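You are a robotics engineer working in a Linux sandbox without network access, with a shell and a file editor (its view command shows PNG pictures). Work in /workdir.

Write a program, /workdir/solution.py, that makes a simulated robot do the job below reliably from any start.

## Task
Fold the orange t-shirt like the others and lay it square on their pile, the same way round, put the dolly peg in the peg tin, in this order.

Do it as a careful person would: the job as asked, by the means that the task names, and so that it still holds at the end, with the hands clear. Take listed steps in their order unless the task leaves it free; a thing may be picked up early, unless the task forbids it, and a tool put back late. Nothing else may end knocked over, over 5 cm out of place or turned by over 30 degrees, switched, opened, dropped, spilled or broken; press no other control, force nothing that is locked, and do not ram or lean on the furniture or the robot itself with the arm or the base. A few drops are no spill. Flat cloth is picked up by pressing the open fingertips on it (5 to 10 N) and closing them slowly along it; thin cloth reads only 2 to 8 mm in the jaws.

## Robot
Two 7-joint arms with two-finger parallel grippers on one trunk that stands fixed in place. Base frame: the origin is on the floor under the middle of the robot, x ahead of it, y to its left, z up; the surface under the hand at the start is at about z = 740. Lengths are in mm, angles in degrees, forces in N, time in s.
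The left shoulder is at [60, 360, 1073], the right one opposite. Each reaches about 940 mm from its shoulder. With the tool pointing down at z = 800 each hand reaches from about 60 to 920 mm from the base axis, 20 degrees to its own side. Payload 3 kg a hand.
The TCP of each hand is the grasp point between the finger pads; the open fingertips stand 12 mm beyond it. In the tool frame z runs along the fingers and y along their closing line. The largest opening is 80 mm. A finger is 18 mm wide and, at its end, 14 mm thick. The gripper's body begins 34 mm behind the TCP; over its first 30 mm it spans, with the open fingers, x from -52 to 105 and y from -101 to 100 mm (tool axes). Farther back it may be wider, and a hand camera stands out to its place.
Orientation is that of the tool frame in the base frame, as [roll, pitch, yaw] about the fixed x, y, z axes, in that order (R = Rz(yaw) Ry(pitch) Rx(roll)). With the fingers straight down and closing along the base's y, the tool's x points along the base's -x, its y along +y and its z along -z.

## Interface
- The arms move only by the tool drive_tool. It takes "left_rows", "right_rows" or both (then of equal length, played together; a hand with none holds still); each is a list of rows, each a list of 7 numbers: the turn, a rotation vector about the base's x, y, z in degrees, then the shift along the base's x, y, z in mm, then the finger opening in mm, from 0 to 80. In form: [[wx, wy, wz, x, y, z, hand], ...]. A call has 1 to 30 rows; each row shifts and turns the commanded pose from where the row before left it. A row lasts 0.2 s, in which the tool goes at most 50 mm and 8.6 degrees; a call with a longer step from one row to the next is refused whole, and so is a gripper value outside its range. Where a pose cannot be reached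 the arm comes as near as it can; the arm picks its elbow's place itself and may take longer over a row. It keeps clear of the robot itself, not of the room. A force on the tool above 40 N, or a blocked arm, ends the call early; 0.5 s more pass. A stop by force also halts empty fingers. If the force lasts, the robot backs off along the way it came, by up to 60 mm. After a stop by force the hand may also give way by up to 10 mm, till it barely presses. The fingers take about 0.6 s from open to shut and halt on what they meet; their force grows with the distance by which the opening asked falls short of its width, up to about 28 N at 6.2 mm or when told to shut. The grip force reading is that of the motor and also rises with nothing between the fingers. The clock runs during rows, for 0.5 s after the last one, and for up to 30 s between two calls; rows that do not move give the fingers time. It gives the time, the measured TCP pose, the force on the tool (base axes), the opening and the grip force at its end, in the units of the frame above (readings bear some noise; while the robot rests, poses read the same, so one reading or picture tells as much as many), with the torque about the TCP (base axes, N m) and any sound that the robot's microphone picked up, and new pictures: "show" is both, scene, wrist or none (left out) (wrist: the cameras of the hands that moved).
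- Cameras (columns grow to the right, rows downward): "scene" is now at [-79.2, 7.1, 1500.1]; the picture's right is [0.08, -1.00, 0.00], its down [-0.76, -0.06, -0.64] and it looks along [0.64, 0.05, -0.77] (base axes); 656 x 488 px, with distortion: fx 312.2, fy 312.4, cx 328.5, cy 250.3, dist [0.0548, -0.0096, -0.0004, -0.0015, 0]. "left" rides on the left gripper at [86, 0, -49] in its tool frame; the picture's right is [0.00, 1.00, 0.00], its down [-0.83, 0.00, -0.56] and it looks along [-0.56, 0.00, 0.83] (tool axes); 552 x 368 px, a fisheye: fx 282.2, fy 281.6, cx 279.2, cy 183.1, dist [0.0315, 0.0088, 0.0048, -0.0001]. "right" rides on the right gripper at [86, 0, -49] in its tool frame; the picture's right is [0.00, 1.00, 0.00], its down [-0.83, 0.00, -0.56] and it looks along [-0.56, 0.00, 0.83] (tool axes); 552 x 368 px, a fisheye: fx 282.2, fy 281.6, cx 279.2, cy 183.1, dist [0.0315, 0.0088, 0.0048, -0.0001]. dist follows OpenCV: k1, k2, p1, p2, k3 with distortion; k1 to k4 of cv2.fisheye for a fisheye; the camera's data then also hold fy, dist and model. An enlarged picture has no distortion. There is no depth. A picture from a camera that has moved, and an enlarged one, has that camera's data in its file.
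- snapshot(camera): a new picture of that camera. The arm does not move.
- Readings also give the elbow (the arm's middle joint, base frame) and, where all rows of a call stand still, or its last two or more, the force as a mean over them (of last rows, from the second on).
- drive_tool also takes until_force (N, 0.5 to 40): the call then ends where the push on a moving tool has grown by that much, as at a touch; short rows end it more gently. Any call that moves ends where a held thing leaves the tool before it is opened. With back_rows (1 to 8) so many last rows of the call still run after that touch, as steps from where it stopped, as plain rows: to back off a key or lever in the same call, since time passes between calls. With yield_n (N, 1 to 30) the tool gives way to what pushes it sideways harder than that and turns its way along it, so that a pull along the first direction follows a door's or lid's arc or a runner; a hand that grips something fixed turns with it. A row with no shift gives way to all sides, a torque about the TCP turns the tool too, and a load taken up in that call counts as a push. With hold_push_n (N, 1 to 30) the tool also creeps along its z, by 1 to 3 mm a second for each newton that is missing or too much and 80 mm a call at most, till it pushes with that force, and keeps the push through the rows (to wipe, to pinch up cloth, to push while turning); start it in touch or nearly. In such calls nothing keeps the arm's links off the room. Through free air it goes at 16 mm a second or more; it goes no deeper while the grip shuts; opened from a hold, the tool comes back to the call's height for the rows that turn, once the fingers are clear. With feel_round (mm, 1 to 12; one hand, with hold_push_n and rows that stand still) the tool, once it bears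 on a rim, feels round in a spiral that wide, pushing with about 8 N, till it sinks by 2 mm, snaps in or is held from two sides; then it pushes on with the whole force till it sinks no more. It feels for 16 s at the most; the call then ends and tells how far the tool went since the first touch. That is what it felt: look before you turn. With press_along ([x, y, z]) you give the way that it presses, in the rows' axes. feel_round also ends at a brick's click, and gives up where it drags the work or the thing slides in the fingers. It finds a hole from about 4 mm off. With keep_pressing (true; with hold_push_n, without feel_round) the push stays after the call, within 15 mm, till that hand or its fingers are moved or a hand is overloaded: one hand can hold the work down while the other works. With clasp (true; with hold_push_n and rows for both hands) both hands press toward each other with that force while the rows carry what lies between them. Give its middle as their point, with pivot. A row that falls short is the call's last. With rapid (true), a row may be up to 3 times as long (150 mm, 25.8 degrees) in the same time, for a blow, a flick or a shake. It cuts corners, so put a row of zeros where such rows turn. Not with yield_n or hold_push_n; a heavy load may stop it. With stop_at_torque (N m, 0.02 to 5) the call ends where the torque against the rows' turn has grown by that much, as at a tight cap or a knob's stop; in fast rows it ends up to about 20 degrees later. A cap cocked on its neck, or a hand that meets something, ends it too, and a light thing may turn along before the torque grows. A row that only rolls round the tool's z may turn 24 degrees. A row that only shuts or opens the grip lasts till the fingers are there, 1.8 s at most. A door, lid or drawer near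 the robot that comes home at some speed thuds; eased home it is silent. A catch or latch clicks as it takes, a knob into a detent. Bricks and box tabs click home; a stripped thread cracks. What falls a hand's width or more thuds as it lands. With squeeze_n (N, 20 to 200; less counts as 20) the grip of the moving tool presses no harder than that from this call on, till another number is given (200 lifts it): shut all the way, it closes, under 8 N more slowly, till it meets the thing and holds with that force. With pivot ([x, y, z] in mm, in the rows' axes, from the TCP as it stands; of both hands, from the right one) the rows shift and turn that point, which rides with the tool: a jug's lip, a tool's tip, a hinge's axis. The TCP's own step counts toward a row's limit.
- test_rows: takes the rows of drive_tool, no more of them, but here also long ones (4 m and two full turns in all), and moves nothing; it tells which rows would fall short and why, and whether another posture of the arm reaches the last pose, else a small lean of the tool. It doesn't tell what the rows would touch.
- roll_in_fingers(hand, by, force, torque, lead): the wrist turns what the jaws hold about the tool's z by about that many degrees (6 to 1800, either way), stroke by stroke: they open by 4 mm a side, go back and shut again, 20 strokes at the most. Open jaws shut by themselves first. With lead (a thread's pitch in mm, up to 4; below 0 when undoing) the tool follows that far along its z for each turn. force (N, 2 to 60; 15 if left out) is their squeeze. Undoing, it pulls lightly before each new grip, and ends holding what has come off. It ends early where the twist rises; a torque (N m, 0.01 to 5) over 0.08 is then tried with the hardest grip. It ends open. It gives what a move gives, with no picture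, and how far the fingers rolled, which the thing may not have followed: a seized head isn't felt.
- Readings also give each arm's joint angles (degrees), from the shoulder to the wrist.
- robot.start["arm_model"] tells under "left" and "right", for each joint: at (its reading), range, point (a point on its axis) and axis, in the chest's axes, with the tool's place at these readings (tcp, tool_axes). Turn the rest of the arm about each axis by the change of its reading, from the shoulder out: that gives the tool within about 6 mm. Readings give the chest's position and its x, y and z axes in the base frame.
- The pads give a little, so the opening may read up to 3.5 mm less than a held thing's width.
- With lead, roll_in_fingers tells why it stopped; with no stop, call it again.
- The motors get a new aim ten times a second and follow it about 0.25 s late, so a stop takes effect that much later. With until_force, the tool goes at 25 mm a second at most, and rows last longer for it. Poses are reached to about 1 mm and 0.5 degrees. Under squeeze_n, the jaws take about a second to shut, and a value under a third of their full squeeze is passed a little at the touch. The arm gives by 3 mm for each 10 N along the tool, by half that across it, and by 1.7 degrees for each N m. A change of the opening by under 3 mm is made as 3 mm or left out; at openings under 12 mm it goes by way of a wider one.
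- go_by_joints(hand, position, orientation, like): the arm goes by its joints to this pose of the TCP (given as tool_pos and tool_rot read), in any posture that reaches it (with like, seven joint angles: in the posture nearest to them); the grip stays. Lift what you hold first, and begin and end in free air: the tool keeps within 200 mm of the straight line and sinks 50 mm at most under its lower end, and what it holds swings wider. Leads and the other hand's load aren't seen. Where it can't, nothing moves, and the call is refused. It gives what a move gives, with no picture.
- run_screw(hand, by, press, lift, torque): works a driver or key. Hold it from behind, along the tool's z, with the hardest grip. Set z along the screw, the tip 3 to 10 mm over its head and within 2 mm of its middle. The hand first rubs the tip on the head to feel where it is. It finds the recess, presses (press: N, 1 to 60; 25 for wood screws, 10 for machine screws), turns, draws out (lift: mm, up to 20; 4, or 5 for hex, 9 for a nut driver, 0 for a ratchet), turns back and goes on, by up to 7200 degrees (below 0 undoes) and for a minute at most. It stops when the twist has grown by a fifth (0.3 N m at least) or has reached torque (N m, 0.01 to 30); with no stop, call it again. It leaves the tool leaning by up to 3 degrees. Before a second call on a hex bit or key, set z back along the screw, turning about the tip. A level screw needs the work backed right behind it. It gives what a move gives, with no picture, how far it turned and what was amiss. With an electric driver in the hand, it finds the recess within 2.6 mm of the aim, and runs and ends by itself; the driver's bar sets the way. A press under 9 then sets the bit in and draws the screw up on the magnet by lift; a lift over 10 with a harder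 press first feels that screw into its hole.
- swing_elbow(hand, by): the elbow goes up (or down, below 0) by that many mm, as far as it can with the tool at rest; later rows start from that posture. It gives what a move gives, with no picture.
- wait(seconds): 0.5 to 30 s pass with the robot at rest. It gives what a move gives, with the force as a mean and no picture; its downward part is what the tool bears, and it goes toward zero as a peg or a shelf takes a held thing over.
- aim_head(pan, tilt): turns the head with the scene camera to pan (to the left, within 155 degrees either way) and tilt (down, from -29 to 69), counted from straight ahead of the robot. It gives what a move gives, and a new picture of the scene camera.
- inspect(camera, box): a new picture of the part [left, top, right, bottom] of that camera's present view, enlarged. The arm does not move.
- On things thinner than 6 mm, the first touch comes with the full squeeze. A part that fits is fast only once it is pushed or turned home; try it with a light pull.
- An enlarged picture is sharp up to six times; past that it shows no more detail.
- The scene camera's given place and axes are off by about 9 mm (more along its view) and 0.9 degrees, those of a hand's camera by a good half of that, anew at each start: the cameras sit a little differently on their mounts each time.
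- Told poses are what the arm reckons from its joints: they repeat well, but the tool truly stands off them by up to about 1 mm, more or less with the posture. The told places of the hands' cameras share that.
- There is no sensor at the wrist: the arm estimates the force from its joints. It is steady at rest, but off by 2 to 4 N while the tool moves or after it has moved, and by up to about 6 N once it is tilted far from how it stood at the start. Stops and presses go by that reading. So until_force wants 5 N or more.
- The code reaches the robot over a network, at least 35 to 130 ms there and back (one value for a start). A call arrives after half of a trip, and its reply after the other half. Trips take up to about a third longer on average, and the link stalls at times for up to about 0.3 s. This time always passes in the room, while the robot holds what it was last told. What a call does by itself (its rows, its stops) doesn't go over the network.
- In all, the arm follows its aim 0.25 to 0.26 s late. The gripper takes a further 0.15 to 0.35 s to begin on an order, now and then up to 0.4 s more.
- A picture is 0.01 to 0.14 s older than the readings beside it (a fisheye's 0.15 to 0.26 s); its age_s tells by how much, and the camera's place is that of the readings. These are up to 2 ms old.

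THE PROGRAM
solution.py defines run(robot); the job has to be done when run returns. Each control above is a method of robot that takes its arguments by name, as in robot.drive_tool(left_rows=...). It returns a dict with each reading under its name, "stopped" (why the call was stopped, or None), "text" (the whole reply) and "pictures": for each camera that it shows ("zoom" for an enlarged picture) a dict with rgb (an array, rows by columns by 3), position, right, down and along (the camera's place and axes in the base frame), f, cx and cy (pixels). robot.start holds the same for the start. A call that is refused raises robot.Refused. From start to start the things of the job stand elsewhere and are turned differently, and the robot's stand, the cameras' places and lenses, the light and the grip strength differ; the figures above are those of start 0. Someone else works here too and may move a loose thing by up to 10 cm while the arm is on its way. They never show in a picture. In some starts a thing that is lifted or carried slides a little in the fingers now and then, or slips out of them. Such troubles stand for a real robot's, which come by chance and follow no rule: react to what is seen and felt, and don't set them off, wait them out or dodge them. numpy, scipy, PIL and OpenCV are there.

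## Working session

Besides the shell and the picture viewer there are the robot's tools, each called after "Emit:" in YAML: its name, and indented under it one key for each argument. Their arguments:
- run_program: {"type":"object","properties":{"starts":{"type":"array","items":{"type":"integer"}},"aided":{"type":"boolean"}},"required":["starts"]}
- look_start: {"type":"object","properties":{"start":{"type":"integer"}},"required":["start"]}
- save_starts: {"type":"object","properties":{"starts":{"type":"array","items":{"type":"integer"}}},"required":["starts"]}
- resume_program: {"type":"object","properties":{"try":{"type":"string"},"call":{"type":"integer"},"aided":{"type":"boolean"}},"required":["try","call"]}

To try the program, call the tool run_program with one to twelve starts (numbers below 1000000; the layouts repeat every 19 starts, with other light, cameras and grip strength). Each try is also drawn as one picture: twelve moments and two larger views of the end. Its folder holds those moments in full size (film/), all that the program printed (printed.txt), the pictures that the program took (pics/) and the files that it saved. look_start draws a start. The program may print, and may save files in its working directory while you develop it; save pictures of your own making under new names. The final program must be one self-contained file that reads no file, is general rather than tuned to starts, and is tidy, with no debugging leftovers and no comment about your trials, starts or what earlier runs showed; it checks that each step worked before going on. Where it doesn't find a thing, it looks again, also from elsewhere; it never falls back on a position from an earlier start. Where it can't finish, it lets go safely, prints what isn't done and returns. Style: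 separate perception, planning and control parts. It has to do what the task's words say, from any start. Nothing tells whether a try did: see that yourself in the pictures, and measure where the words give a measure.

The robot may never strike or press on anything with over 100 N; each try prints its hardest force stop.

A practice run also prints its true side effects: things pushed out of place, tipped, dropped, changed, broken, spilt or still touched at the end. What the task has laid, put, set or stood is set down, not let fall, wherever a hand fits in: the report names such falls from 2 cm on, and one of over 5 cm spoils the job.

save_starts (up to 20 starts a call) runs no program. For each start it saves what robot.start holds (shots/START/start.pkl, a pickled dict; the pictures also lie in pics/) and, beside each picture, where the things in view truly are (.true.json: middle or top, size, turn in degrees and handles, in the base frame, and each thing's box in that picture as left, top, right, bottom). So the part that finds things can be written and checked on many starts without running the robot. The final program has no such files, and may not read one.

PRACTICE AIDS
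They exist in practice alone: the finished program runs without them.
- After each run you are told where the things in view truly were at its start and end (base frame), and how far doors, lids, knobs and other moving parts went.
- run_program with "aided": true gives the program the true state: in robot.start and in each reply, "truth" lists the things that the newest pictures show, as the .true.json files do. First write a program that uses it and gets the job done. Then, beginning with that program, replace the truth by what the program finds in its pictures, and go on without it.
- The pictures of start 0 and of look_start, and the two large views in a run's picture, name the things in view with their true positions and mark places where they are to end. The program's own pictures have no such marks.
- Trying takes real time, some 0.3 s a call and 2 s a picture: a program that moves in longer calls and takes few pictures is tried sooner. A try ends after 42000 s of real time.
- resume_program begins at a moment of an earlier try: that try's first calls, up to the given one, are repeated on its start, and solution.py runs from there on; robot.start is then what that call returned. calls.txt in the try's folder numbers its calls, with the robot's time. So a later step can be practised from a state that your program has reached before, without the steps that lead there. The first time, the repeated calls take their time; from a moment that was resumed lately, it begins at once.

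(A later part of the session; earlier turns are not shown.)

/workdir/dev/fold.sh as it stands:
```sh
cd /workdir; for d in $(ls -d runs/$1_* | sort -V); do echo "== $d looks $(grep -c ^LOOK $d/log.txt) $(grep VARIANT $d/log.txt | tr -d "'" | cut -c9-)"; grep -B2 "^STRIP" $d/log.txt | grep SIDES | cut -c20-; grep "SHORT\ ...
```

```bash
cd /workdir; python dev/story.py 038 266 268 269 270 271 272 273 276 277 279 281 284
```

```text
== 266 survey |1 |2 fetch |3 tip2.6 |4 tip2.6 span517 lay |5 .41 .04 both2.4/2.4 span315T lay |6 .03 flap2.4 |7 flap2.4 |8 flap2.7 |9 flap2.4 |10 STRIP both0.0/0.0 both3.7/4.4 |11 |12 |13 !is not folded neatly: its size is wrong! |14 1.29P .52 tip3.7 |15 tip4.1 span483 lay |16 .45 .08 tip3.2 |17 tip6.5 span481 lay |18 .57 .10 both2.4/3.7 span340T lay |19 .11P .04 tip2.7 |20 tip3.1 span481 lay |21 .40 .05 tip2.6 |22 tip2.7 span503 lay |23 .13 .02 tip2.7 |24 tip2.7 span488 lay |25 .35P .03 tip2.6 |26 tip4.4 span514 lay |27 .43P .09 tip2.4 |28 tip0.0 tip4.1 span492 lay |29 .71 .13 both2.6/2.0 span283T lay |30 .10 .06 both8.0/4.1 both7.8/4.1 span287T !what was held has slipped out of the finge! |31 1.65 .86 tip7.5 |32 tip3.6 span456 lay |33 .43 .07 both0.0/1.9 both0.0 !could not be pinched with both hands! !does not come to lie flat! |34 .46 .06 both1.9/5.3 span266T lay |35 .31 .13 both2.2/4.1 span250T lay |36 .30 .09 tip2.6 |37 tip3.4 span481 lay |38 .53 .08 both3.2/1.7 span303T lay |39 .22P .11 tip2.6 |40 tip3.1 span455 lay |41 .40P .12 tip3.1 |42 tip3.1 span510 lay |43 .21 .02 tip2.9 |44 tip2.6 span496 lay |45 .54P .07 tip2.7 |46 tip2.7 span481 lay |47 .25 .02 both2.6/3.2 span328 lay |48 .07P .03 tip2.0 |49 tip3.4 span486 lay |50 .55 .08 both3.2/4.2 span321 lay |51 .07 flap2.4 |52 flap3.1 |53 flap4.2 |54 flap3.1 |55 STRIP both0.0/1.5 both4.4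 |56 |57 |58 up7.1 |59 STACKED |60 |61 |62 |63 |64 |65 |66 PEGDONE
== 268 survey |1 |2 fetch |3 tip2.5 |4 tip2.5 span518 lay |5 .43 .04 both3.1/2.8 span311T lay |6 .02 flap2.5 |7 flap2.5 |8 flap2.5 |9 flap2.5 |10 STRIP !the shirt's sides are not folded in straig! |11 .78 .11 tip3.1 |12 tip2.5 span413 lay |13 .42 .03 tip3.1 |14 tip2.8 span502 lay |15 .21 .02 tip2.2 |16 tip2.5 span519 lay |17 .34P .05 tip2.8 |18 tip3.1 span515 lay |19 .23 .02 both2.8/3.1 span307 lay |20 .11P .04 tip2.5 |21 tip2.5 span518 lay |22 .37P .06 tip3.1 |23 tip3.9 span487 lay |24 .27 .02 both5.3/7.6 span317 lay |25 .05P tip2.5 |26 tip2.5 span518 lay |27 .32P .05 tip2.5 |28 tip2.5 span512 lay |29 .22 .01 tip2.8 |30 tip3.1 span468 lay |31 .41P .04 tip2.8 |32 tip2.8 span507 lay !does not come to lie flat! |33 1.51 .65 tip2.8 |34 !the orange shirt is not in sight! |35 1.77 .87 tip2.8 |36 tip7.6 span496 lay |37 .53 .09 both2.5/2.5 span314T lay |38 .05 flap2.5 |39 flap2.8 |40 flap2.5 |41 flap3.6 |42 STRIP both2.5/2.2 |43 |44 |45 up7.3 |46 |47 !is not folded neatly: its collar is not in! |48 survey |49 fp7.8 fetch |50 1.23 .45 tip9.0 |51 !the orange shirt is not in sight! |52 1.19 .52 tip4.5 |53 tip2.8 span519 lay |54 .47 .06 both2.5/3.1 span317T lay |55 .04 flap3.1 |56 flap2.8 |57 flap2.5 |58 flap2.5 |59 STRIP both0.0/3.9 both3.6 |60 |61 |62 up9.8 |63 |64 STACKED |65 |66 |67 |68 |69 |70 |71 PEGDONE
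== 269 survey |1 |2 fetch |3 tip2.1 |4 tip1.8 span504 lay |5 .37 .04 both2.3/2.9 span318T lay |6 .02 flap2.3 |7 flap2.3 |8 flap2.3 |9 flap2.6 |10 STRIP both5.7/2.1 |11 |12 |13 up9.4 |14 |15 !is not folded neatly: its size is wrong! |16 survey |17 fp0.0 |18 fp0.0 |19 fp0.0 |20 fp0.0 !what was held has slipped out of the finge! |21 survey |22 fp0.0 |23 fp0.0 |24 fp0.0 |25 fp0.0 !what was held has slipped out of the finge! |26 survey |27 fp0.0 |28 fp0.0 |29 fp0.0 |30 fp0.0 !what was held has slipped out of the finge! |31 survey |32 fp0.0 |33 fp0.0 |34 fp0.0 |35 fp0.0 !what was held has slipped out of the finge! |36 survey |37 fp0.0 |38 fp0.0 |39 fp0.0 |40 fp0.0 !what was held has slipped out of the finge! |41 survey |42 fp0.0 |43 fp0.0 |44 fp0.0 |45 fp0.0 !what was held has slipped out of the finge! |46 survey |47 fp0.0 |48 fp0.0 |49 fp0.0 |50 fp0.0 !what was held has slipped out of the finge! |51 survey |52 fp0.0 |53 fp0.0 |54 fp0.0 |55 fp0.0 !what was held has slipped out of the finge! |56 survey |57 fp0.0 |58 fp0.0 |59 fp0.0 |60 fp0.0 !what was held has slipped out of the finge! |61 survey |62 fp0.0 |63 fp0.0 |64 fp0.0 |65 fp0.0 !what was held has slipped out of the finge! |66 survey |67 fp0.0 |68 fp0.0 |69 fp0.0 |70 fp0.0 !what was held has slipped out of the finge! |71 survey |72 fp0.0 |73 fp0.0 |74 fp0.0 |75 fp0.0 !what was held has slipped out of the finge! !does not come to lie flat! |76 survey |77 fp0.0 |78 fp0.0 |79 fp0.0 |80 fp0.0 !what was held has slipped out of the finge! |81 survey |82 fp0.0 |83 fp0.0 |84 fp0.0 |85 fp0.0 !what was held has slipped out of the finge! |86 survey |87 fp0.0 |88 fp0.0 |89 fp0.0 |90 fp0.0 !what was held has slipped out of the finge! |91 survey |92 fp0.0 |93 fp0.0 |94 fp0.0 |95 fp0.0 !what was held has slipped out of the finge! |96 survey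 |97 fp0.0 |98 fp0.0 |99 fp0.0 |100 fp0.0 !what was held has slipped out of the finge! |101 survey |102 fp0.0 |103 fp0.0 |104 fp0.0 |105 fp0.0 !what was held has slipped out of the finge! |106 survey |107 fp0.0 |108 fp0.0 |109 fp0.0 |110 fp0.0 !what was held has slipped out of the finge! |111 survey |112 fp0.0 |113 fp0.0 |114 fp0.0 |115 fp0.0 !what was held has slipped out of the finge! |116 survey |117 fp0.0 |118 fp0.0 |119 fp0.0 |120 fp0.0 !what was held has slipped out of the finge! |121 survey |122 fp0.0 |123 fp0.0 |124 fp0.0 |125 fp0.0 !what was held has slipped out of the finge! |126 survey |127 fp0.0 |128 fp0.0 |129 fp0.3 |130 fp0.0 !what was held has slipped out of the finge! |131 survey |132 fp0.0 |133 fp0.0 |134 fp0.0 |135 fp0.0 !what was held has slipped out of the finge! !does not come to lie flat! !the orange shirt does not lie neatly folde! survey |136 |137 |138 |139 |140 !no hand gets at both the peg and its tin! survey !the dolly peg is not in sight! survey !the dolly peg is not in sight! survey !the dolly peg is not in sight! !the dolly peg is not in its tin! survey
== 270 survey |1 |2 fetch |3 tip2.5 |4 tip2.8 span517 lay |5 .43 .05 both2.9/2.5 span324T lay |6 .04 flap2.4 |7 flap2.3 |8 flap2.5 |9 flap2.5 |10 STRIP !a hand does not get to its place! !the shirt's shoulders could not be pinched! |11 .76 .12 tip2.6 |12 tip2.5 span432 lay |13 .33 .04 tip2.4 |14 tip2.6 span509 !stopped in row 16 (left hand): the force o! |15 .35 .08 both5.5/3.1 span305 lay |16 .09 .05 both3.1/3.1 span244T lay |17 .08 .05 both2.6/3.3 span250T lay |18 .04 flap2.5 |19 flap2.8 |20 flap3.0 |21 flap3.7 |22 STRIP !a hand does not get to its place! !the shirt's shoulders could not be pinched! |23 .65 .08 tip4.0 |24 tip2.2 span481 lay |25 .72 .10 tip1.9 |26 tip3.4 span485 lay |27 .44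 .08 tip2.9 |28 tip3.7 span489 lay |29 .47 .08 tip2.5 |30 tip4.5 span431 lay |31 .27 .09 tip2.5 |32 tip2.5 span458 lay |33 .32P .07 tip3.2 |34 tip4.2 span438 lay |35 .32 .03 both5.3/2.5 both5.1/2.5 span312 lay |36 .08 .04 both2.2/3.0 span238T lay |37 .03 flap2.5 |38 flap2.4 |39 flap2.4 |40 flap2.8 |41 STRIP both2.2/2.8 |42 |43 |44 up8.5 |45 |46 STACKED |47 |48 |49 |50 |51 PEGDONE
== 271 survey |1 |2 fetch |3 tip2.2 |4 tip2.6 span519 lay |5 .40 .04 both2.2/4.1 span282T lay |6 .03 flap2.6 |7 flap3.0 |8 flap3.0 |9 flap2.2 |10 STRIP both0.7/3.3 !what was held has slipped out of the finge! |11 1.63P .78 tip2.6 |12 tip3.3 span466 lay |13 .38P .05 tip2.6 |14 tip3.0 span508 lay |15 .45 .06 both2.2/2.2 span325T lay |16 .05 flap3.3 |17 flap2.2 |18 flap2.6 |19 flap3.0 |20 STRIP !could not be pinched with both hands! !the shirt's shoulders could not be pinched! |21 .76 .10 tip3.0 |22 tip3.3 span469 lay |23 .50P .06 tip2.2 |24 tip2.6 span494 lay |25 .35 .05 tip1.9 |26 tip3.0 span508 lay |27 .37 .05 both3.7/2.2 span311T lay |28 .03 flap2.6 |29 flap2.6 |30 flap2.2 |31 flap2.6 |32 STRIP both3.7/3.0 |33 !is not folded neatly: its collar is not in! |34 1.21P .55 tip3.3 |35 tip2.2 span485 lay |36 .64 .12 both3.0/0.0 both0.0 !could not be pinched with both hands! |37 .66 .12 both3.0/3.3 span259T lay |38 .17P .07 both4.1/3.0 span315 lay |39 .11 .07 tip3.0 |40 tip2.2 span517 lay |41 .33 .04 both2.2/3.7 span227T lay |42 .08 .07 both2.6/2.2 span286T lay |43 .04 flap2.6 |44 flap2.6 |45 flap3.0 |46 flap3.0 |47 STRIP both7.0/1.9 |48 !is not folded neatly: its collar is not in! |49 1.17P .52 tip3.0 |50 tip2.6 span423 lay |51 .18P .04 tip2.6 |52 tip2.6 span517 lay |53 .36 .04 both2.2/3.7 span226T lay |54 .08 .05 tip3.3 |55 tip2.6 span488 lay |56 .36 .05 both2.2/2.2 span306T lay |57 .05 flap2.6 |58 flap2.2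 |59 flap2.2 |60 flap3.0 |61 STRIP !the shirt's sides are not folded in straig! |62 .83 .15 tip2.6 |63 tip2.2 span490 lay |64 .52 .09 both2.6/1.9 span267T lay |65 .26 .12 both3.0/2.6 span396T lay |66 .30 .04 tip2.6 |67 tip2.6 span518 lay |68 .33 .06 both2.2/4.4 span296T lay |69 .04 flap2.2 |70 flap2.2 |71 flap2.2 |72 flap2.2 |73 STRIP both0.0/6.7 both4.1 |74 !is not folded neatly: its collar is not in! !the orange shirt does not lie neatly folde! survey |75 |76 |77 |78 |79 PEGDONE
== 272 survey |1 |2 fetch |3 tip2.5 |4 tip2.7 span520 lay |5 .41 .04 both2.5/2.7 span327T lay |6 .03 flap3.4 |7 flap3.3 |8 flap8.6 |9 flap3.2 |10 STRIP !stopped in row 6 (left hand): the arm was ! both2.5/3.9 |11 |12 |13 !is not folded neatly: its size is wrong, i! |14 1.32P .62 tip2.4 |15 tip3.5 span461 lay |16 .16P .02 both3.4/3.1 span314 lay |17 .07 .05 both2.3/3.0 span304T lay |18 .04 flap5.6 |19 flap2.6 |20 flap2.7 |21 flap3.4 |22 STRIP both3.3/2.9 |23 |24 |25 up7.3 |26 |27 STACKED |28 |29 |30 |31 |32 |33 |34 PEGDONE
== 273 survey |1 |2 fetch |3 tip2.4 |4 tip2.4 span519 lay |5 .42 .04 both2.4/2.4 span329T lay |6 .04 flap3.0 |7 flap2.4 |8 flap3.0 |9 flap2.1 |10 STRIP both2.1/4.5 |11 |12 |13 !is not folded neatly: its collar is not in! |14 1.20P .51 tip3.0 |15 tip3.3 span499 !stopped in row 16 (left hand): the force o! |16 .66 .18 tip2.7 |17 tip2.4 span504 lay |18 .43 .04 both3.6/2.7 span311T lay |19 .02P tip2.4 |20 tip2.7 span519 lay |21 .47 .05 both2.4/2.7 span312T lay |22 .04 flap3.0 |23 flap3.6 |24 flap2.4 |25 flap2.4 |26 STRIP both2.4/6.6 |27 |28 |29 up8.7 |30 |31 !does not lie square on the pile! |32 survey |33 fp6.6 fetch |34 1.49 .67 tip8.7 |35 !the orange shirt is not in sight! |36 1.15P .48 tip3.3 |37 tip3.0 span442 lay |38 .44 .06 tip2.7 |39 tip3.3 span456 lay |40 .40P .07 tip4.2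 |41 tip2.4 span426 lay |42 .39 .11 both2.4/2.7 span323T lay |43 .03 flap2.4 |44 flap2.4 |45 flap2.4 |46 flap2.1 |47 STRIP both0.0/0.0 both1.8/0.0 !stopped in row 8 (right hand): the arm was! both2.1/3.6 |48 |49 |50 up6.9 |51 |52 STACKED |53 |54 !the dolly peg is not in sight! survey |55 |56 |57 |58 |59 |60 |61 PEGDONE
== 276 survey |1 |2 fetch |3 tip2.3 |4 tip2.5 span520 lay |5 .42 .04 both2.3/2.5 span313T lay |6 .03 flap2.7 |7 flap4.1 |8 flap2.3 |9 flap2.5 |10 STRIP both2.5/1.1 |11 |12 |13 up8.1 |14 |15 STACKED |16 |17 |18 |19 |20 |21 |22 PEGDONE
== 277 survey |1 |2 fetch |3 tip2.5 |4 tip2.5 span517 lay |5 .37 .03 both2.9/2.5 span316T lay |6 .03 flap2.2 |7 flap2.2 |8 flap2.5 |9 flap2.2 |10 STRIP both5.0/2.9 |11 |12 |13 !is not folded neatly: its size is wrong! |14 1.37P .60 tip3.2 |15 tip3.6 span407 lay |16 .62 .11 both3.6/7.2 span237 lay |17 .28P .05 tip2.9 |18 tip3.2 span492 lay |19 .35P .05 tip2.2 |20 tip1.8 span431 lay |21 .92 .28 tip3.2 |22 tip2.9 span517 lay |23 .49 .06 both2.9/2.5 span300T lay |24 .04P tip2.9 |25 tip2.2 span510 lay |26 .41 .03 both2.5/2.5 span304T lay |27 .04 flap2.9 |28 flap2.2 |29 flap3.2 |30 flap2.9 |31 STRIP both1.8/4.0 |32 |33 |34 up7.9 |35 STACKED |36 |37 |38 |39 |40 |41 |42 PEGDONE
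== 279 survey |1 |2 fetch |3 tip2.6 |4 tip2.6 span519 lay |5 .39 .03 both4.1/4.4 span302T lay |6 .02 flap3.0 |7 flap3.7 |8 flap2.6 |9 flap4.8 |10 STRIP both3.0/5.2 |11 !is not folded neatly: its collar is not in! |12 1.19P .46 tip2.2 |13 tip3.7 span457 lay |14 .59 .10 both7.0/5.5 span249 lay |15 .25P .06 tip3.0 |16 tip3.3 span516 lay |17 .39P .08 tip3.0 |18 tip8.1 span415 lay |19 .78 .20 tip2.6 |20 tip2.6 span502 lay |21 .51 .06 tip3.0 |22 tip5.2 span487 lay |23 .48 .06 tip3.3 |24 tip3.0 span478 lay |25 .50 .06 tip3.3 |26 tip2.6 span503 lay |27 .23 .02 both5.2/3.7 span319 lay |28 .05 flap2.6 |29 flap8.1 |30 flap4.4 |31 flap2.6 |32 STRIP both3.0/8.5 !what was held has slipped out of the finge! |33 .96 .38 tip2.2 |34 tip4.8 tip5.2 span512 lay |35 .31P .06 tip3.3 |36 tip3.3 span475 lay |37 .47 .06 both2.2/2.6 span334T lay |38 .04 flap7.4 |39 flap4.4 |40 flap2.6 |41 flap3.3 |42 STRIP !the shirt's sides are not folded in straig! |43 .78 .14 tip3.7 |44 tip3.0 span459 lay |45 .51P .08 tip2.6 |46 tip3.7 span457 lay |47 .57 .11 tip2.6 |48 tip3.0 span519 lay |49 .42 .03 both2.6/2.6 span309T lay |50 .02P tip3.7 |51 tip3.3 span502 lay |52 .60 .09 tip2.2 |53 tip6.3 span463 lay |54 .71 .14 tip4.1 |55 tip4.4 span362 lay |56 .74 .21 tip7.8 |57 tip3.3 span467 lay |58 .43 .04 tip4.4 |59 tip3.0 span520 lay |60 .37P .03 tip7.0 |61 tip8.1 span408 lay |62 .18P .03 both4.4/4.1 span308 lay |63 .10 .06 both2.6/4.1 span270T !what was held has slipped out of the finge! !does not come to lie flat! !the orange shirt does not lie neatly folde! survey |64 |65 |66 |67 |68 |69 |70 PEGDONE
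== 281 survey |1 |2 fetch |3 tip2.7 |4 tip4.1 span520 lay |5 .40 .04 both2.4/2.4 span322T lay |6 .03 flap2.4 |7 flap2.4 |8 flap4.6 |9 flap3.5 |10 STRIP !could not be pinched with both hands! !the shirt's shoulders could not be pinched! |11 .87 .15 tip3.0 |12 tip2.4 span442 lay |13 .47 .04 tip2.7 |14 tip3.2 span508 lay |15 .22P .02 both6.2/5.4 span321 lay |16 .11 .05 both3.5/3.8 span320 lay |17 .10 .04 both5.7/3.0 span248T lay |18 .06 flap2.7 |19 flap2.4 |20 flap4.6 |21 flap2.4 |22 STRIP both8.4/4.3 both8.4/3.0 |23 |24 |25 up8.6 |26 |27 |28 STACKED |29 |30 |31 |32 |33 |34 |35 PEGDONE
== 284 survey |1 |2 fetch |3 tip2.6 |4 tip3.7 span510 lay |5 .41 .04 both3.1/2.6 span321T lay |6 .03 flap2.4 |7 flap2.7 |8 flap4.1 |9 flap2.6 |10 STRIP !the shirt's sides are not folded in straig! |11 .72 .10 tip3.6 |12 tip2.7 span439 lay |13 .38 .03 tip2.7 |14 tip3.7 span495 lay |15 .16P .03 both7.8/3.4 span322 lay |16 .06 flap2.4 |17 flap7.5 flap2.6 |18 flap2.7 |19 flap2.6 |20 STRIP both2.6/3.2 |21 |22 |23 up9.2 |24 !is not folded neatly: its size is wrong! |25 survey |26 fp0.0 |27 fp3.1 fetch |28 1.02P .35 tip2.4 |29 tip2.6 span509 lay |30 .47 .05 both2.0/0.0 both0.0 !could not be pinched with both hands! |31 .45 .04 both2.2/0.0 both0.0 !could not be pinched with both hands! |32 .44 .04 tip2.6 |33 tip6.8 span490 lay |34 .14P .04 both3.1/2.6 span331 lay |35 .08 .04 both2.4/2.7 span260T lay |36 .03 flap2.4 |37 flap4.2 |38 flap2.6 |39 flap2.9 |40 STRIP both2.4/5.6 |41 |42 |43 !is not folded neatly: its size is wrong! |44 1.03P .43 tip2.0 |45 tip3.9 span504 lay |46 .46 .04 both2.7/3.1 span313 lay |47 .16P .08 tip3.6 |48 tip2.6 span516 lay |49 .49 .05 both2.7/3.4 span325T lay |50 .05 flap2.6 |51 flap7.5 |52 flap2.4 |53 flap2.6 |54 STRIP both2.0/3.9 |55 !is not folded neatly: its size is wrong,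 i! |56 1.16P .53 tip2.9 |57 tip3.9 span437 lay |58 .51P .09 tip3.4 |59 tip2.6 span518 lay |60 .40 .04 both3.2/3.2 span329T lay |61 .04 flap2.6 |62 flap3.4 |63 flap2.6 |64 flap2.6 |65 STRIP both0.0/3.2 both3.7 |66 |67 |68 up8.7 |69 |70 STACKED |71 |72 !what was held has slipped out of the finge! |73 |74 |75 |76 |77 PEGDONE
```

```bash
cd /workdir && cat dev/raw.py dev/pick.py
```

```text
exec(open('/workdir/dev/mock.py').read())
w,cols=int(sys.argv[1]),int(sys.argv[2]); ims=[]
for a in sys.argv[3:]:
    r,s,n=a.split(':'); c=Cloth(sight_of(f'{r}_start{s}',int(n))); PICS.clear()
    im=cv2.getRectSubPix(c.sight.rgb,(300,300),tuple(c.grid.cells(c.middle)))
    im=cv2.resize(im.transpose(1,0,2)[::-1,::-1,::-1],(w,w),interpolation=cv2.INTER_AREA).copy()
    m=re.findall(r'creased 0(\S+)',''.join(looks_of(f'{r}_start{s}')[int(n)]))
    cv2.putText(im,a[4:]+' '+''.join(m[:1]),(2,12),0,.45,(255,255,255),1); ims.append(im)
while len(ims)%cols: ims.append(ims[0]*0)
cv2.imwrite('/workdir/pics/a.png',np.vstack([np.hstack(ims[i:i+cols]) for i in range(0,len(ims),cols)]))
import sys,glob,cv2,numpy as np
# pick.py width cols crop run:start:n,n,n ...   (n may be a-b)
w,cols,crop=int(sys.argv[1]),int(sys.argv[2]),float(sys.argv[3]); ims=[]
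for a in sys.argv[4:]:
    run,st,ns=a.split(':')
    fs=sorted(glob.glob(f'runs/{int(run):03d}_start{st}/o*.jpg'),key=lambda f:int(f.split('/o')[-1][:-4]))
    idx=[]
    for n in ns.split(','):
        if n.startswith('-'): idx+=list(range(max(len(fs)+int(n),0),len(fs)))
        elif '-' in n: idx+=list(range(int(n.split('-')[0])-1,int(n.split('-')[1])))
        else: idx.append(int(n)-1)
    for i in idx:
        if i>=len(fs): ims.append(np.zeros((w,w,3),np.uint8)); continue
        im=cv2.imread(fs[i]); n=int(len(im)*crop); im=cv2.resize(im[n:len(im)-n,n:len(im)-n],(w,w),interpolation=cv2.INTER_AREA)
        lab=f'{run}:{st}:{i+1}'
        cv2.putText(im,lab,(3,12),0,0.42,(0,0,0),3);cv2.putText(im,lab,(3,12),0,0.42,(255,255,255),1); ims.append(im)
while len(ims)%cols: ims.append(np.zeros((w,w,3),np.uint8))
cv2.imwrite('pics/a.png',np.vstack([np.hstack(ims[i:i+cols]) for i in range(0,len(ims),cols)]))
```

```bash
cd /workdir && python dev/pick.py 270 6 0.12 38:266:6,10,11 38:268:6,10,11 38:269:6,10,11 38:270:6,10,11 38:271:6,10,11 38:272:6,10,11 38:273:6,10,11 38:276:6,10,11 38:277:6,10,11 38:279:6,10,11 38:281:6,10,11 38:284:6,10,11; for s in 266 268 269 272 273 276 277 279 284; do echo == $s; awk '/^LOOK/{n=$2} n>=10&&n<=15&&(/FOLD/||/JUDGE/||(n==10&&/SLAB/)){print n,$0}' runs/038_start$s/log.txt | cut -c1-150; done
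```

```text
== 266
10   SLAB [532, -11] 2.8 [439, 151] 0.875
11   FOLD [239, 167] full 0.859 bulge 6 neckline [63, -14] creased 0.004 off [203, 374] 2.5 edge 385 neck [111, -14]
11   JUDGE 1.0 []
13   FOLD [241, 168] full 0.857 bulge 6 neckline [62, -12] creased 0.027 off [4, 280] 0.8 edge 287 neck [109, -15]
13   JUDGE 0.0 ['its size is wrong']
== 268
10   SLAB [618, -32] -1.3 [433, 199] 0.711
== 269
10   SLAB [544, -307] 19.6 [442, 176] 0.918
11   FOLD [239, 196] full 0.836 bulge 10 neckline [64, -6] creased 0.000 off [199, 451] 17.9 edge 491 neck [104, -12]
11   JUDGE 1.0 []
13   FOLD [236, 195] full 0.849 bulge 7 neckline [67, -4] creased 0.000 off [1, 282] -0.3 edge 290 neck [104, -11]
13   JUDGE 0.0 []
14   FOLD [228, 200] full 0.866 bulge 6 neckline [61, -2] creased 0.000 off [5, -1] -2.4 edge 16 neck [98, -5]
14   FOLD push [-73, -62] [-16, 2]
15   FOLD [229, 209] full 0.834 bulge 12 neckline [59, -4] creased 0.000 off [0, -3] -4.8 edge 27 neck [98, -5]
15   FOLD push [-87, -57] [-2, -3]
15   JUDGE 1.0 ['its size is wrong']
== 272
10   SLAB [625, 7] 4.8 [439, 151] 0.868
11   FOLD [216, 165] full 0.903 bulge 6 neckline [49, 20] creased 0.062 off [187, 392] 4.3 edge 407 neck [100, 23]
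11   JUDGE 1.0 []
13   FOLD [223, 167] full 0.892 bulge 3 neckline [44, 18] creased 0.002 off [12, 281] 1.8 edge 290 neck [99, 21]
13   JUDGE 0.0 ['its size is wrong', 'its collar is not in the middle']
== 273
10   SLAB [587, -163] 10.2 [434, 165] 0.891
11   FOLD [233, 179] full 0.876 bulge 4 neckline [58, 24] creased 0.005 off [220, 372] 5.1 edge 383 neck [106, 19]
11   JUDGE 1.0 []
13   FOLD [235, 179] full 0.867 bulge 4 neckline [57, 18] creased 0.009 off [4, 281] 0.5 edge 282 neck [104, 17]
13   JUDGE 0.0 ['its collar is not in the middle']
== 276
10   SLAB [630, -46] 7.6 [440, 169] 0.891
11   FOLD [225, 179] full 0.863 bulge 6 neckline [58, 12] creased 0.019 off [185, 376] 4.9 edge 386 neck [99, 15]
11   JUDGE 1.0 []
13   FOLD [225, 179] full 0.863 bulge 6 neckline [58, 10] creased 0.028 off [4, 282] 0.4 edge 283 neck [97, 11]
13   JUDGE 0.0 []
14   FOLD [217, 193] full 0.865 bulge 8 neckline [57, 0] creased 0.029 off [4, 1] 0.8 edge 10 neck [94, 0]
14   FOLD push [-70, -58] [-13, 5]
15   FOLD [220, 195] full 0.865 bulge 6 neckline [57, -4] creased 0.026 off [-2, 0] -1.0 edge 10 neck [96, 1]
15   FOLD push [-74, 55] [4, -1]
15   JUDGE 1.0 []
== 277
10   SLAB [537, 93] -5.0 [430, 159] 0.853
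11   FOLD [217, 166] full 0.901 bulge 4 neckline [57, -14] creased 0.000 off [210, 363] -6.7 edge 382 neck [95, -17]
11   JUDGE 1.0 []
13   FOLD [220, 168] full 0.889 bulge 5 neckline [59, -12] creased 0.000 off [1, 280] 0.4 edge 286 neck [97, -16]
13   JUDGE 0.0 ['its size is wrong']
== 279
10   SLAB [506, -78] 6.2 [439, 169] 0.891
11   FOLD [239, 180] full 0.876 bulge 4 neckline [61, 32] creased 0.001 off [211, 369] 2.9 edge 376 neck [109, 34]
11   JUDGE 1.0 ['its collar is not in the middle']
== 284
10   SLAB [581, -82] 0.0 [434, 196] 0.742
```

View /workdir/pics/a.png

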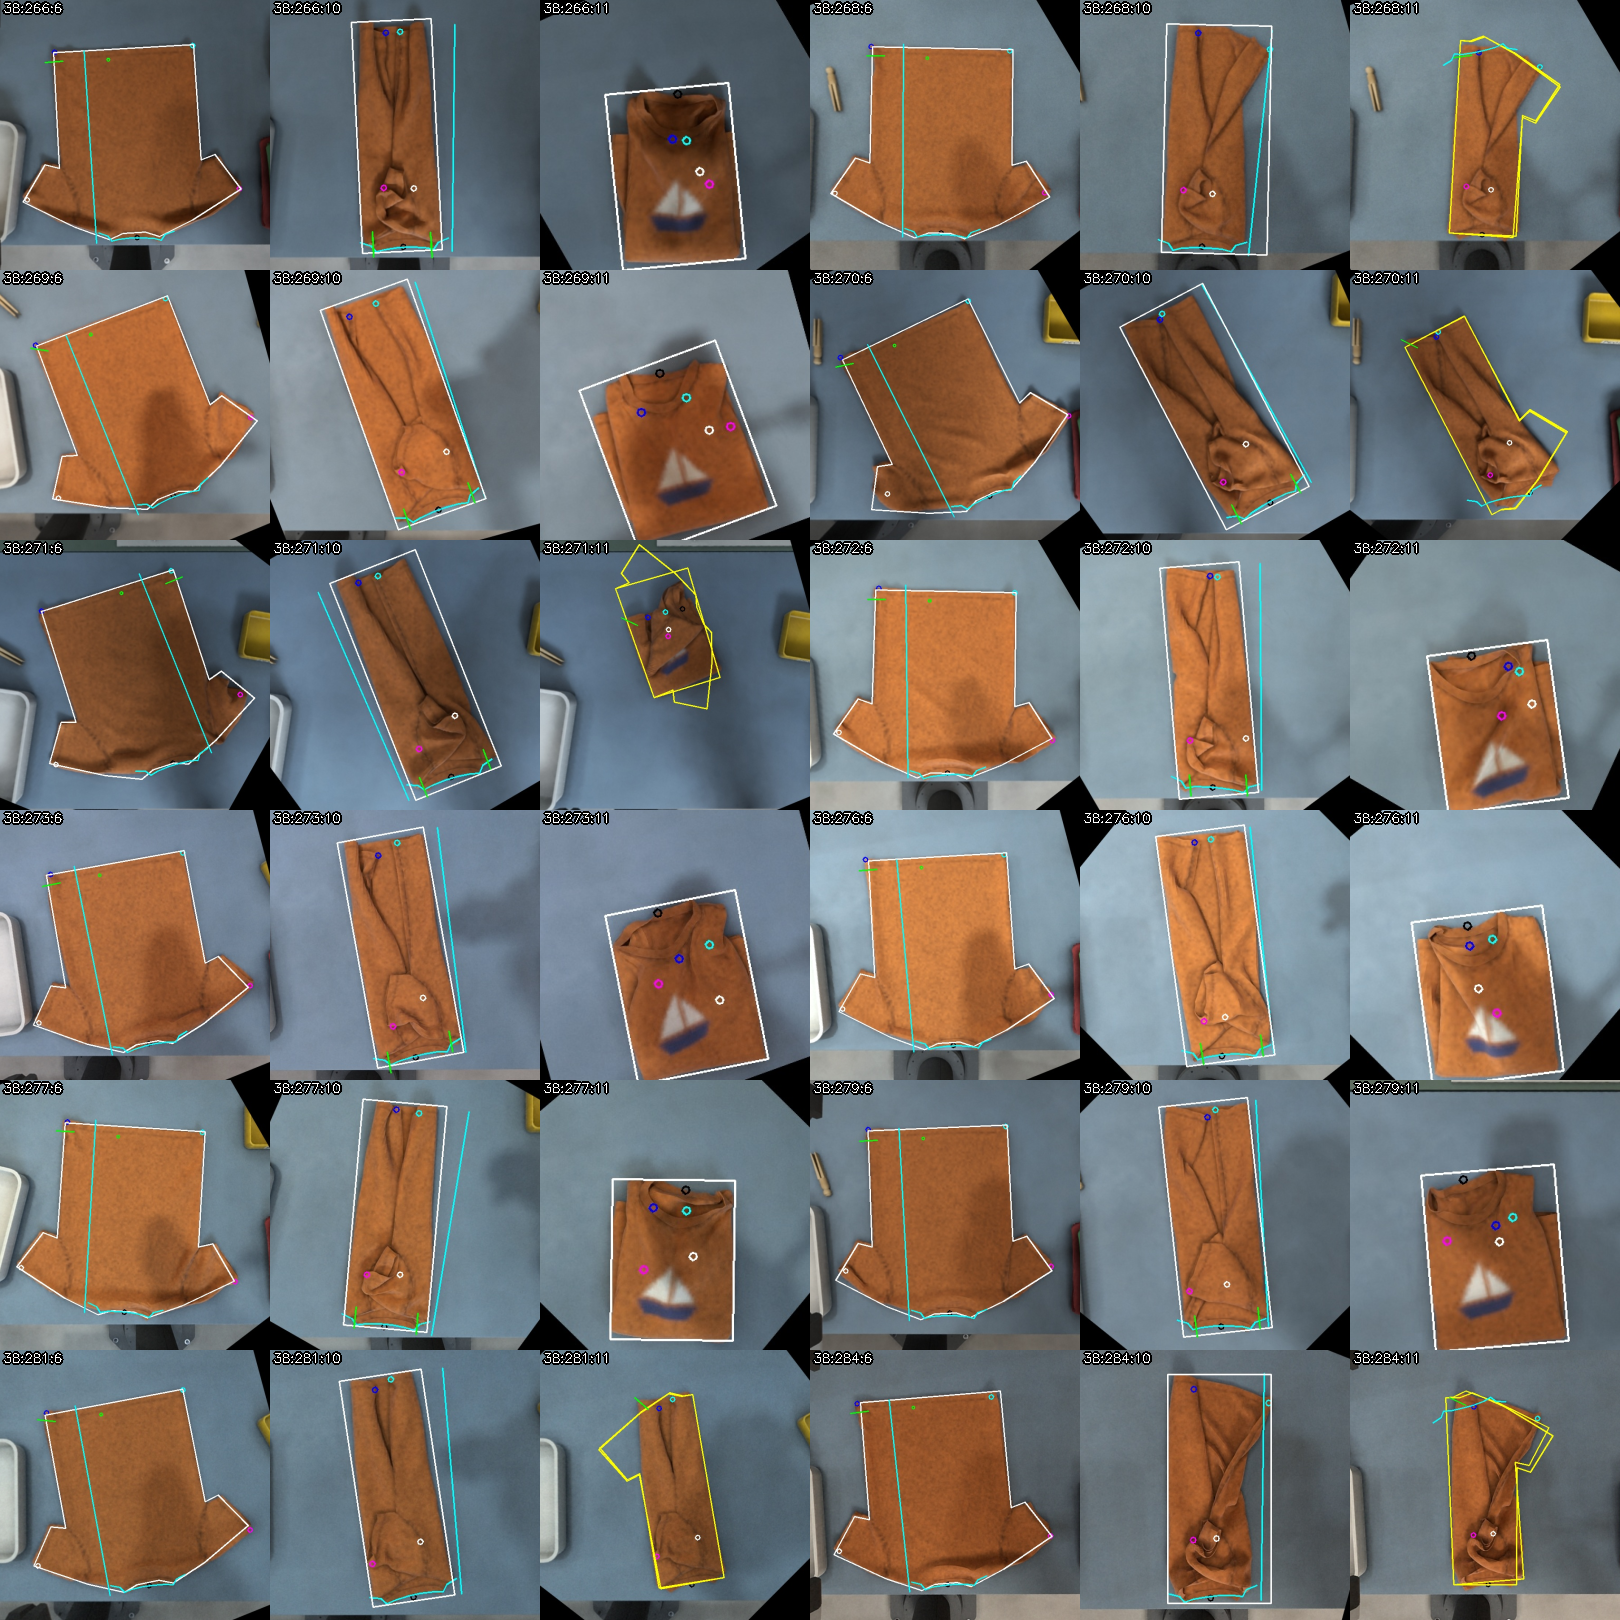

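```bash
cd /workdir && for s in 266 268 269 270 271 272 273 276 277 279 281 284; do echo == $s; awk '/^LOOK/{n=$2} n>=6&&n<=10&&(/SIDES/){print n,$0}' runs/038_start$s/log.txt | sed 's/SIDES//' | cut -c1-150; done; python dev/pick.py 320 5 0.12 38:266:6-10 38:268:6-10 38:277:6-10 38:284:6-10 38:279:6-10
```

```text
== 266
6    [311, -23] 3.6 [[177, 244, 198, 160, 161], [192, 240, 155, 154, 154]] ([409, 163], [407, 37])
7    [315, -22] 4.0 [[149, 230, 193, 104, 92], [192, 237, 154, 154, 154]] ([132, 227], [98, -47])
8    [317, -24] 4.2 [[78, 77, 71, 68, 60], [194, 237, 153, 154, 154]] None
8    [317, -24] -0.1 [[83, 84, 87, 89, 88], [168, 229, 185, 132, 127]] ([409, -122], [405, -37])
9    [317, -22] -0.9 [[83, 84, 88, 90, 89], [148, 217, 179, 89, 78]] ([127, -217], [98, 43])
10    [315, -26] -0.6 [[84, 86, 90, 92, 89], [69, 62, 54, 46, 39]] None
== 268
6    [409, -4] -0.4 [[189, 245, 160, 161, 156], [192, 240, 155, 153, 154]] ([404, 155], [400, 36])
7    [409, -2] -0.3 [[155, 231, 189, 102, 87], [190, 241, 155, 152, 154]] ([131, 230], [93, -49])
8    [411, -8] 0.5 [[79, 70, 65, 57, 48], [188, 238, 153, 152, 154]] None
8    [411, -8] -5.5 [[81, 81, 85, 87, 87], [152, 226, 177, 124, 117]] ([407, -111], [405, -36])
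9    [411, -7] -5.7 [[78, 80, 85, 88, 88], [140, 221, 188, 107, 98]] ([132, -218], [88, 44])
10    [407, -4] -5.9 [[78, 81, 86, 88, 88], [78, 70, 61, 58, 92]] None
== 269
6    [332, -383] 22.1 [[182, 249, 202, 163, 163], [180, 232, 185, 151, 154]] ([413, 163], [412, 38])
7    [337, -375] 21.5 [[156, 235, 194, 115, 102], [187, 236, 185, 151, 154]] ([130, 234], [97, -51])
8    [336, -376] 21.7 [[79, 77, 75, 73, 67], [183, 235, 186, 151, 154]] None
8    [336, -376] 18.4 [[82, 83, 87, 89, 88], [168, 229, 184, 135, 132]] ([407, -131], [407, -38])
9    [336, -377] 17.8 [[85, 86, 91, 92, 88], [148, 215, 181, 92, 74]] ([132, -212], [98, 35])
10    [339, -379] 18.1 [[86, 88, 92, 93, 89], [87, 86, 84, 82, 74]] None
== 270
6    [298, -461] 26.7 [[180, 223, 199, 157, 159], [198, 242, 151, 152, 154]] ([406, 159], [401, 35])
7    [302, -455] 26.5 [[152, 210, 189, 110, 97], [198, 240, 151, 153, 154]] ([125, 210], [115, -28])
8    [304, -459] 27.0 [[79, 87, 89, 92, 93], [197, 237, 150, 153, 154]] None
8    [304, -459] 28.0 [[78, 85, 86, 87, 87], [204, 236, 153, 158, 160]] ([384, -159], [406, -35])
9    [308, -463] 29.0 [[82, 90, 90, 88, 87], [145, 220, 179, 92, 77]] ([132, -220], [84, 47])
10    [308, -463] 29.0 [[83, 89, 90, 87, 87], [83, 70, 58, 60, 64]] None
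== 271
6    [343, -242] 22.1 [[181, 251, 204, 156, 154], [187, 211, 152, 159, 161]] ([387, -160], [405, -37])
7    [347, -242] 22.6 [[180, 250, 204, 155, 155], [154, 209, 159, 90, 88]] ([132, -203], [87, 14])
8    [347, -242] 22.6 [[180, 250, 204, 154, 154], [99, 86, 87, 85, 83]] None
8    [347, -242] 23.5 [[173, 248, 202, 150, 149], [99, 88, 90, 90, 88]] ([413, 148], [407, 37])
9    [350, -234] 22.9 [[146, 232, 196, 108, 91], [101, 92, 93, 92, 88]] ([132, 226], [93, -56])
10    [348, -240] 23.5 [[73, 74, 67, 60, 53], [97, 89, 91, 91, 88]] None
== 272
6    [408, -8] 0.7 [[196, 249, 200, 159, 160], [206, 231, 150, 153, 154]] ([399, 159], [395, 36])
7    [414, 1] 0.2 [[152, 234, 200, 117, 85], [213, 234, 153, 155, 154]] ([130, 231], [94, -53])
8    [416, -3] 0.5 [[72, 71, 67, 78, 81], [217, 230, 152, 154, 153]] None
8    [416, -3] -0.7 [[74, 73, 72, 85, 88], [207, 232, 148, 148, 146]] ([385, -146], [391, -36])
9    [418, -8] 1.0 [[74, 74, 72, 84, 88], [173, 226, 163, 102, 92]] ([119, -226], [78, 39])
10    [416, -4] 0.4 [[72, 75, 75, 85, 88], [78, 72, 66, 55, 46]] None
== 273
6    [371, -191] 11.4 [[182, 242, 190, 159, 159], [200, 250, 156, 153, 154]] ([400, 152], [399, 37])
7    [377, -190] 11.7 [[156, 233, 190, 101, 82], [203, 248, 155, 153, 154]] ([132, 233], [94, -45])
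8    [374, -195] 12.5 [[75, 73, 66, 63, 55], [200, 244, 153, 152, 154]] None
8    [374, -195] 7.4 [[81, 81, 84, 86, 88], [163, 236, 180, 126, 122]] ([398, -120], [398, -37])
9    [377, -199] 7.2 [[83, 84, 88, 90, 89], [149, 226, 176, 85, 63]] ([132, -226], [88, 53])
10    [377, -199] 7.2 [[82, 84, 87, 90, 89], [83, 78, 69, 64, 63]] None
== 276
6    [406, -59] 5.0 [[173, 245, 198, 157, 159], [194, 227, 153, 152, 154]] ([413, 160], [408, 37])
7    [415, -50] 3.9 [[146, 230, 192, 99, 87], [199, 230, 155, 153, 154]] ([131, 227], [100, -48])
8    [416, -66] 6.3 [[69, 73, 80, 80, 85], [196, 217, 147, 150, 154]] None
8    [416, -66] 5.8 [[69, 74, 82, 83, 88], [193, 217, 146, 148, 151]] ([388, -150], [400, -37])
9    [416, -66] 5.7 [[67, 73, 81, 81, 88], [153, 206, 161, 89, 80]] ([128, -206], [89, 30])
10    [418, -67] 6.0 [[68, 74, 81, 81, 88], [87, 80, 79, 83, 79]] None
== 277
6    [324, 111] -3.2 [[192, 244, 157, 158, 159], [199, 245, 155, 154, 154]] ([401, 159], [396, 37])
7    [326, 113] -3.2 [[154, 237, 197, 112, 91], [197, 245, 155, 155, 154]] ([131, 237], [89, -47])
8    [326, 107] -2.3 [[81, 77, 67, 59, 51], [193, 240, 152, 154, 154]] None
8    [326, 107] -8.0 [[87, 86, 86, 88, 86], [163, 230, 179, 125, 118]] ([407, -113], [402, -37])
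9    [324, 109] -9.2 [[86, 87, 90, 90, 87], [147, 225, 182, 99, 76]] ([131, -225], [77, 49])
10    [324, 111] -9.5 [[84, 86, 90, 90, 87], [76, 70, 59, 43, 35]] None
== 279
6    [286, -89] 3.2 [[178, 239, 198, 159, 161], [182, 236, 152, 152, 154]] ([406, 162], [403, 36])
7    [294, -78] 2.2 [[147, 224, 191, 101, 87], [191, 243, 155, 154, 154]] ([131, 221], [105, -42])
8    [292, -86] 3.5 [[69, 70, 76, 84, 85], [187, 236, 151, 153, 154]] None
8    [292, -86] 3.0 [[69, 72, 78, 86, 88], [185, 236, 150, 150, 151]] ([395, -150], [400, -36])
9    [294, -88] 3.0 [[70, 73, 81, 87, 87], [155, 218, 168, 86, 81]] ([129, -218], [89, 41])
10    [294, -90] 3.3 [[70, 75, 82, 87, 88], [91, 83, 79, 77, 77]] None
== 281
6    [331, -227] 10.4 [[185, 243, 157, 160, 164], [199, 247, 158, 155, 154]] ([404, 163], [401, 35])
7    [335, -226] 10.7 [[150, 232, 188, 100, 89], [193, 245, 156, 154, 153]] ([132, 231], [90, -47])
8    [336, -232] 11.6 [[79, 72, 64, 54, 43], [195, 240, 154, 153, 154]] None
8    [336, -232] 5.2 [[82, 83, 84, 85, 84], [152, 228, 182, 122, 114]] ([408, -107], [406, -35])
9    [336, -232] 4.2 [[82, 85, 87, 88, 87], [135, 218, 184, 86, 68]] ([131, -217], [82, 53])
10    [339, -236] 4.9 [[82, 86, 89, 90, 88], [73, 63, 56, 44, 39]] None
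== 284
6    [367, -69] 6.2 [[182, 246, 198, 160, 161], [202, 238, 157, 154, 154]] ([410, 163], [407, 38])
7    [371, -62] 5.7 [[151, 231, 197, 114, 100], [202, 241, 159, 154, 154]] ([132, 227], [97, -48])
8    [369, -71] 7.0 [[79, 73, 63, 53, 45], [199, 235, 155, 153, 154]] None
8    [369, -71] 0.4 [[86, 84, 85, 85, 86], [164, 222, 180, 121, 113]] ([412, -106], [406, -38])
9    [371, -71] -0.6 [[86, 84, 87, 87, 88], [148, 217, 180, 104, 81]] ([125, -217], [89, 39])
10    [371, -71] -0.8 [[88, 86, 89, 90, 88], [69, 69, 55, 84, 104]] None
```

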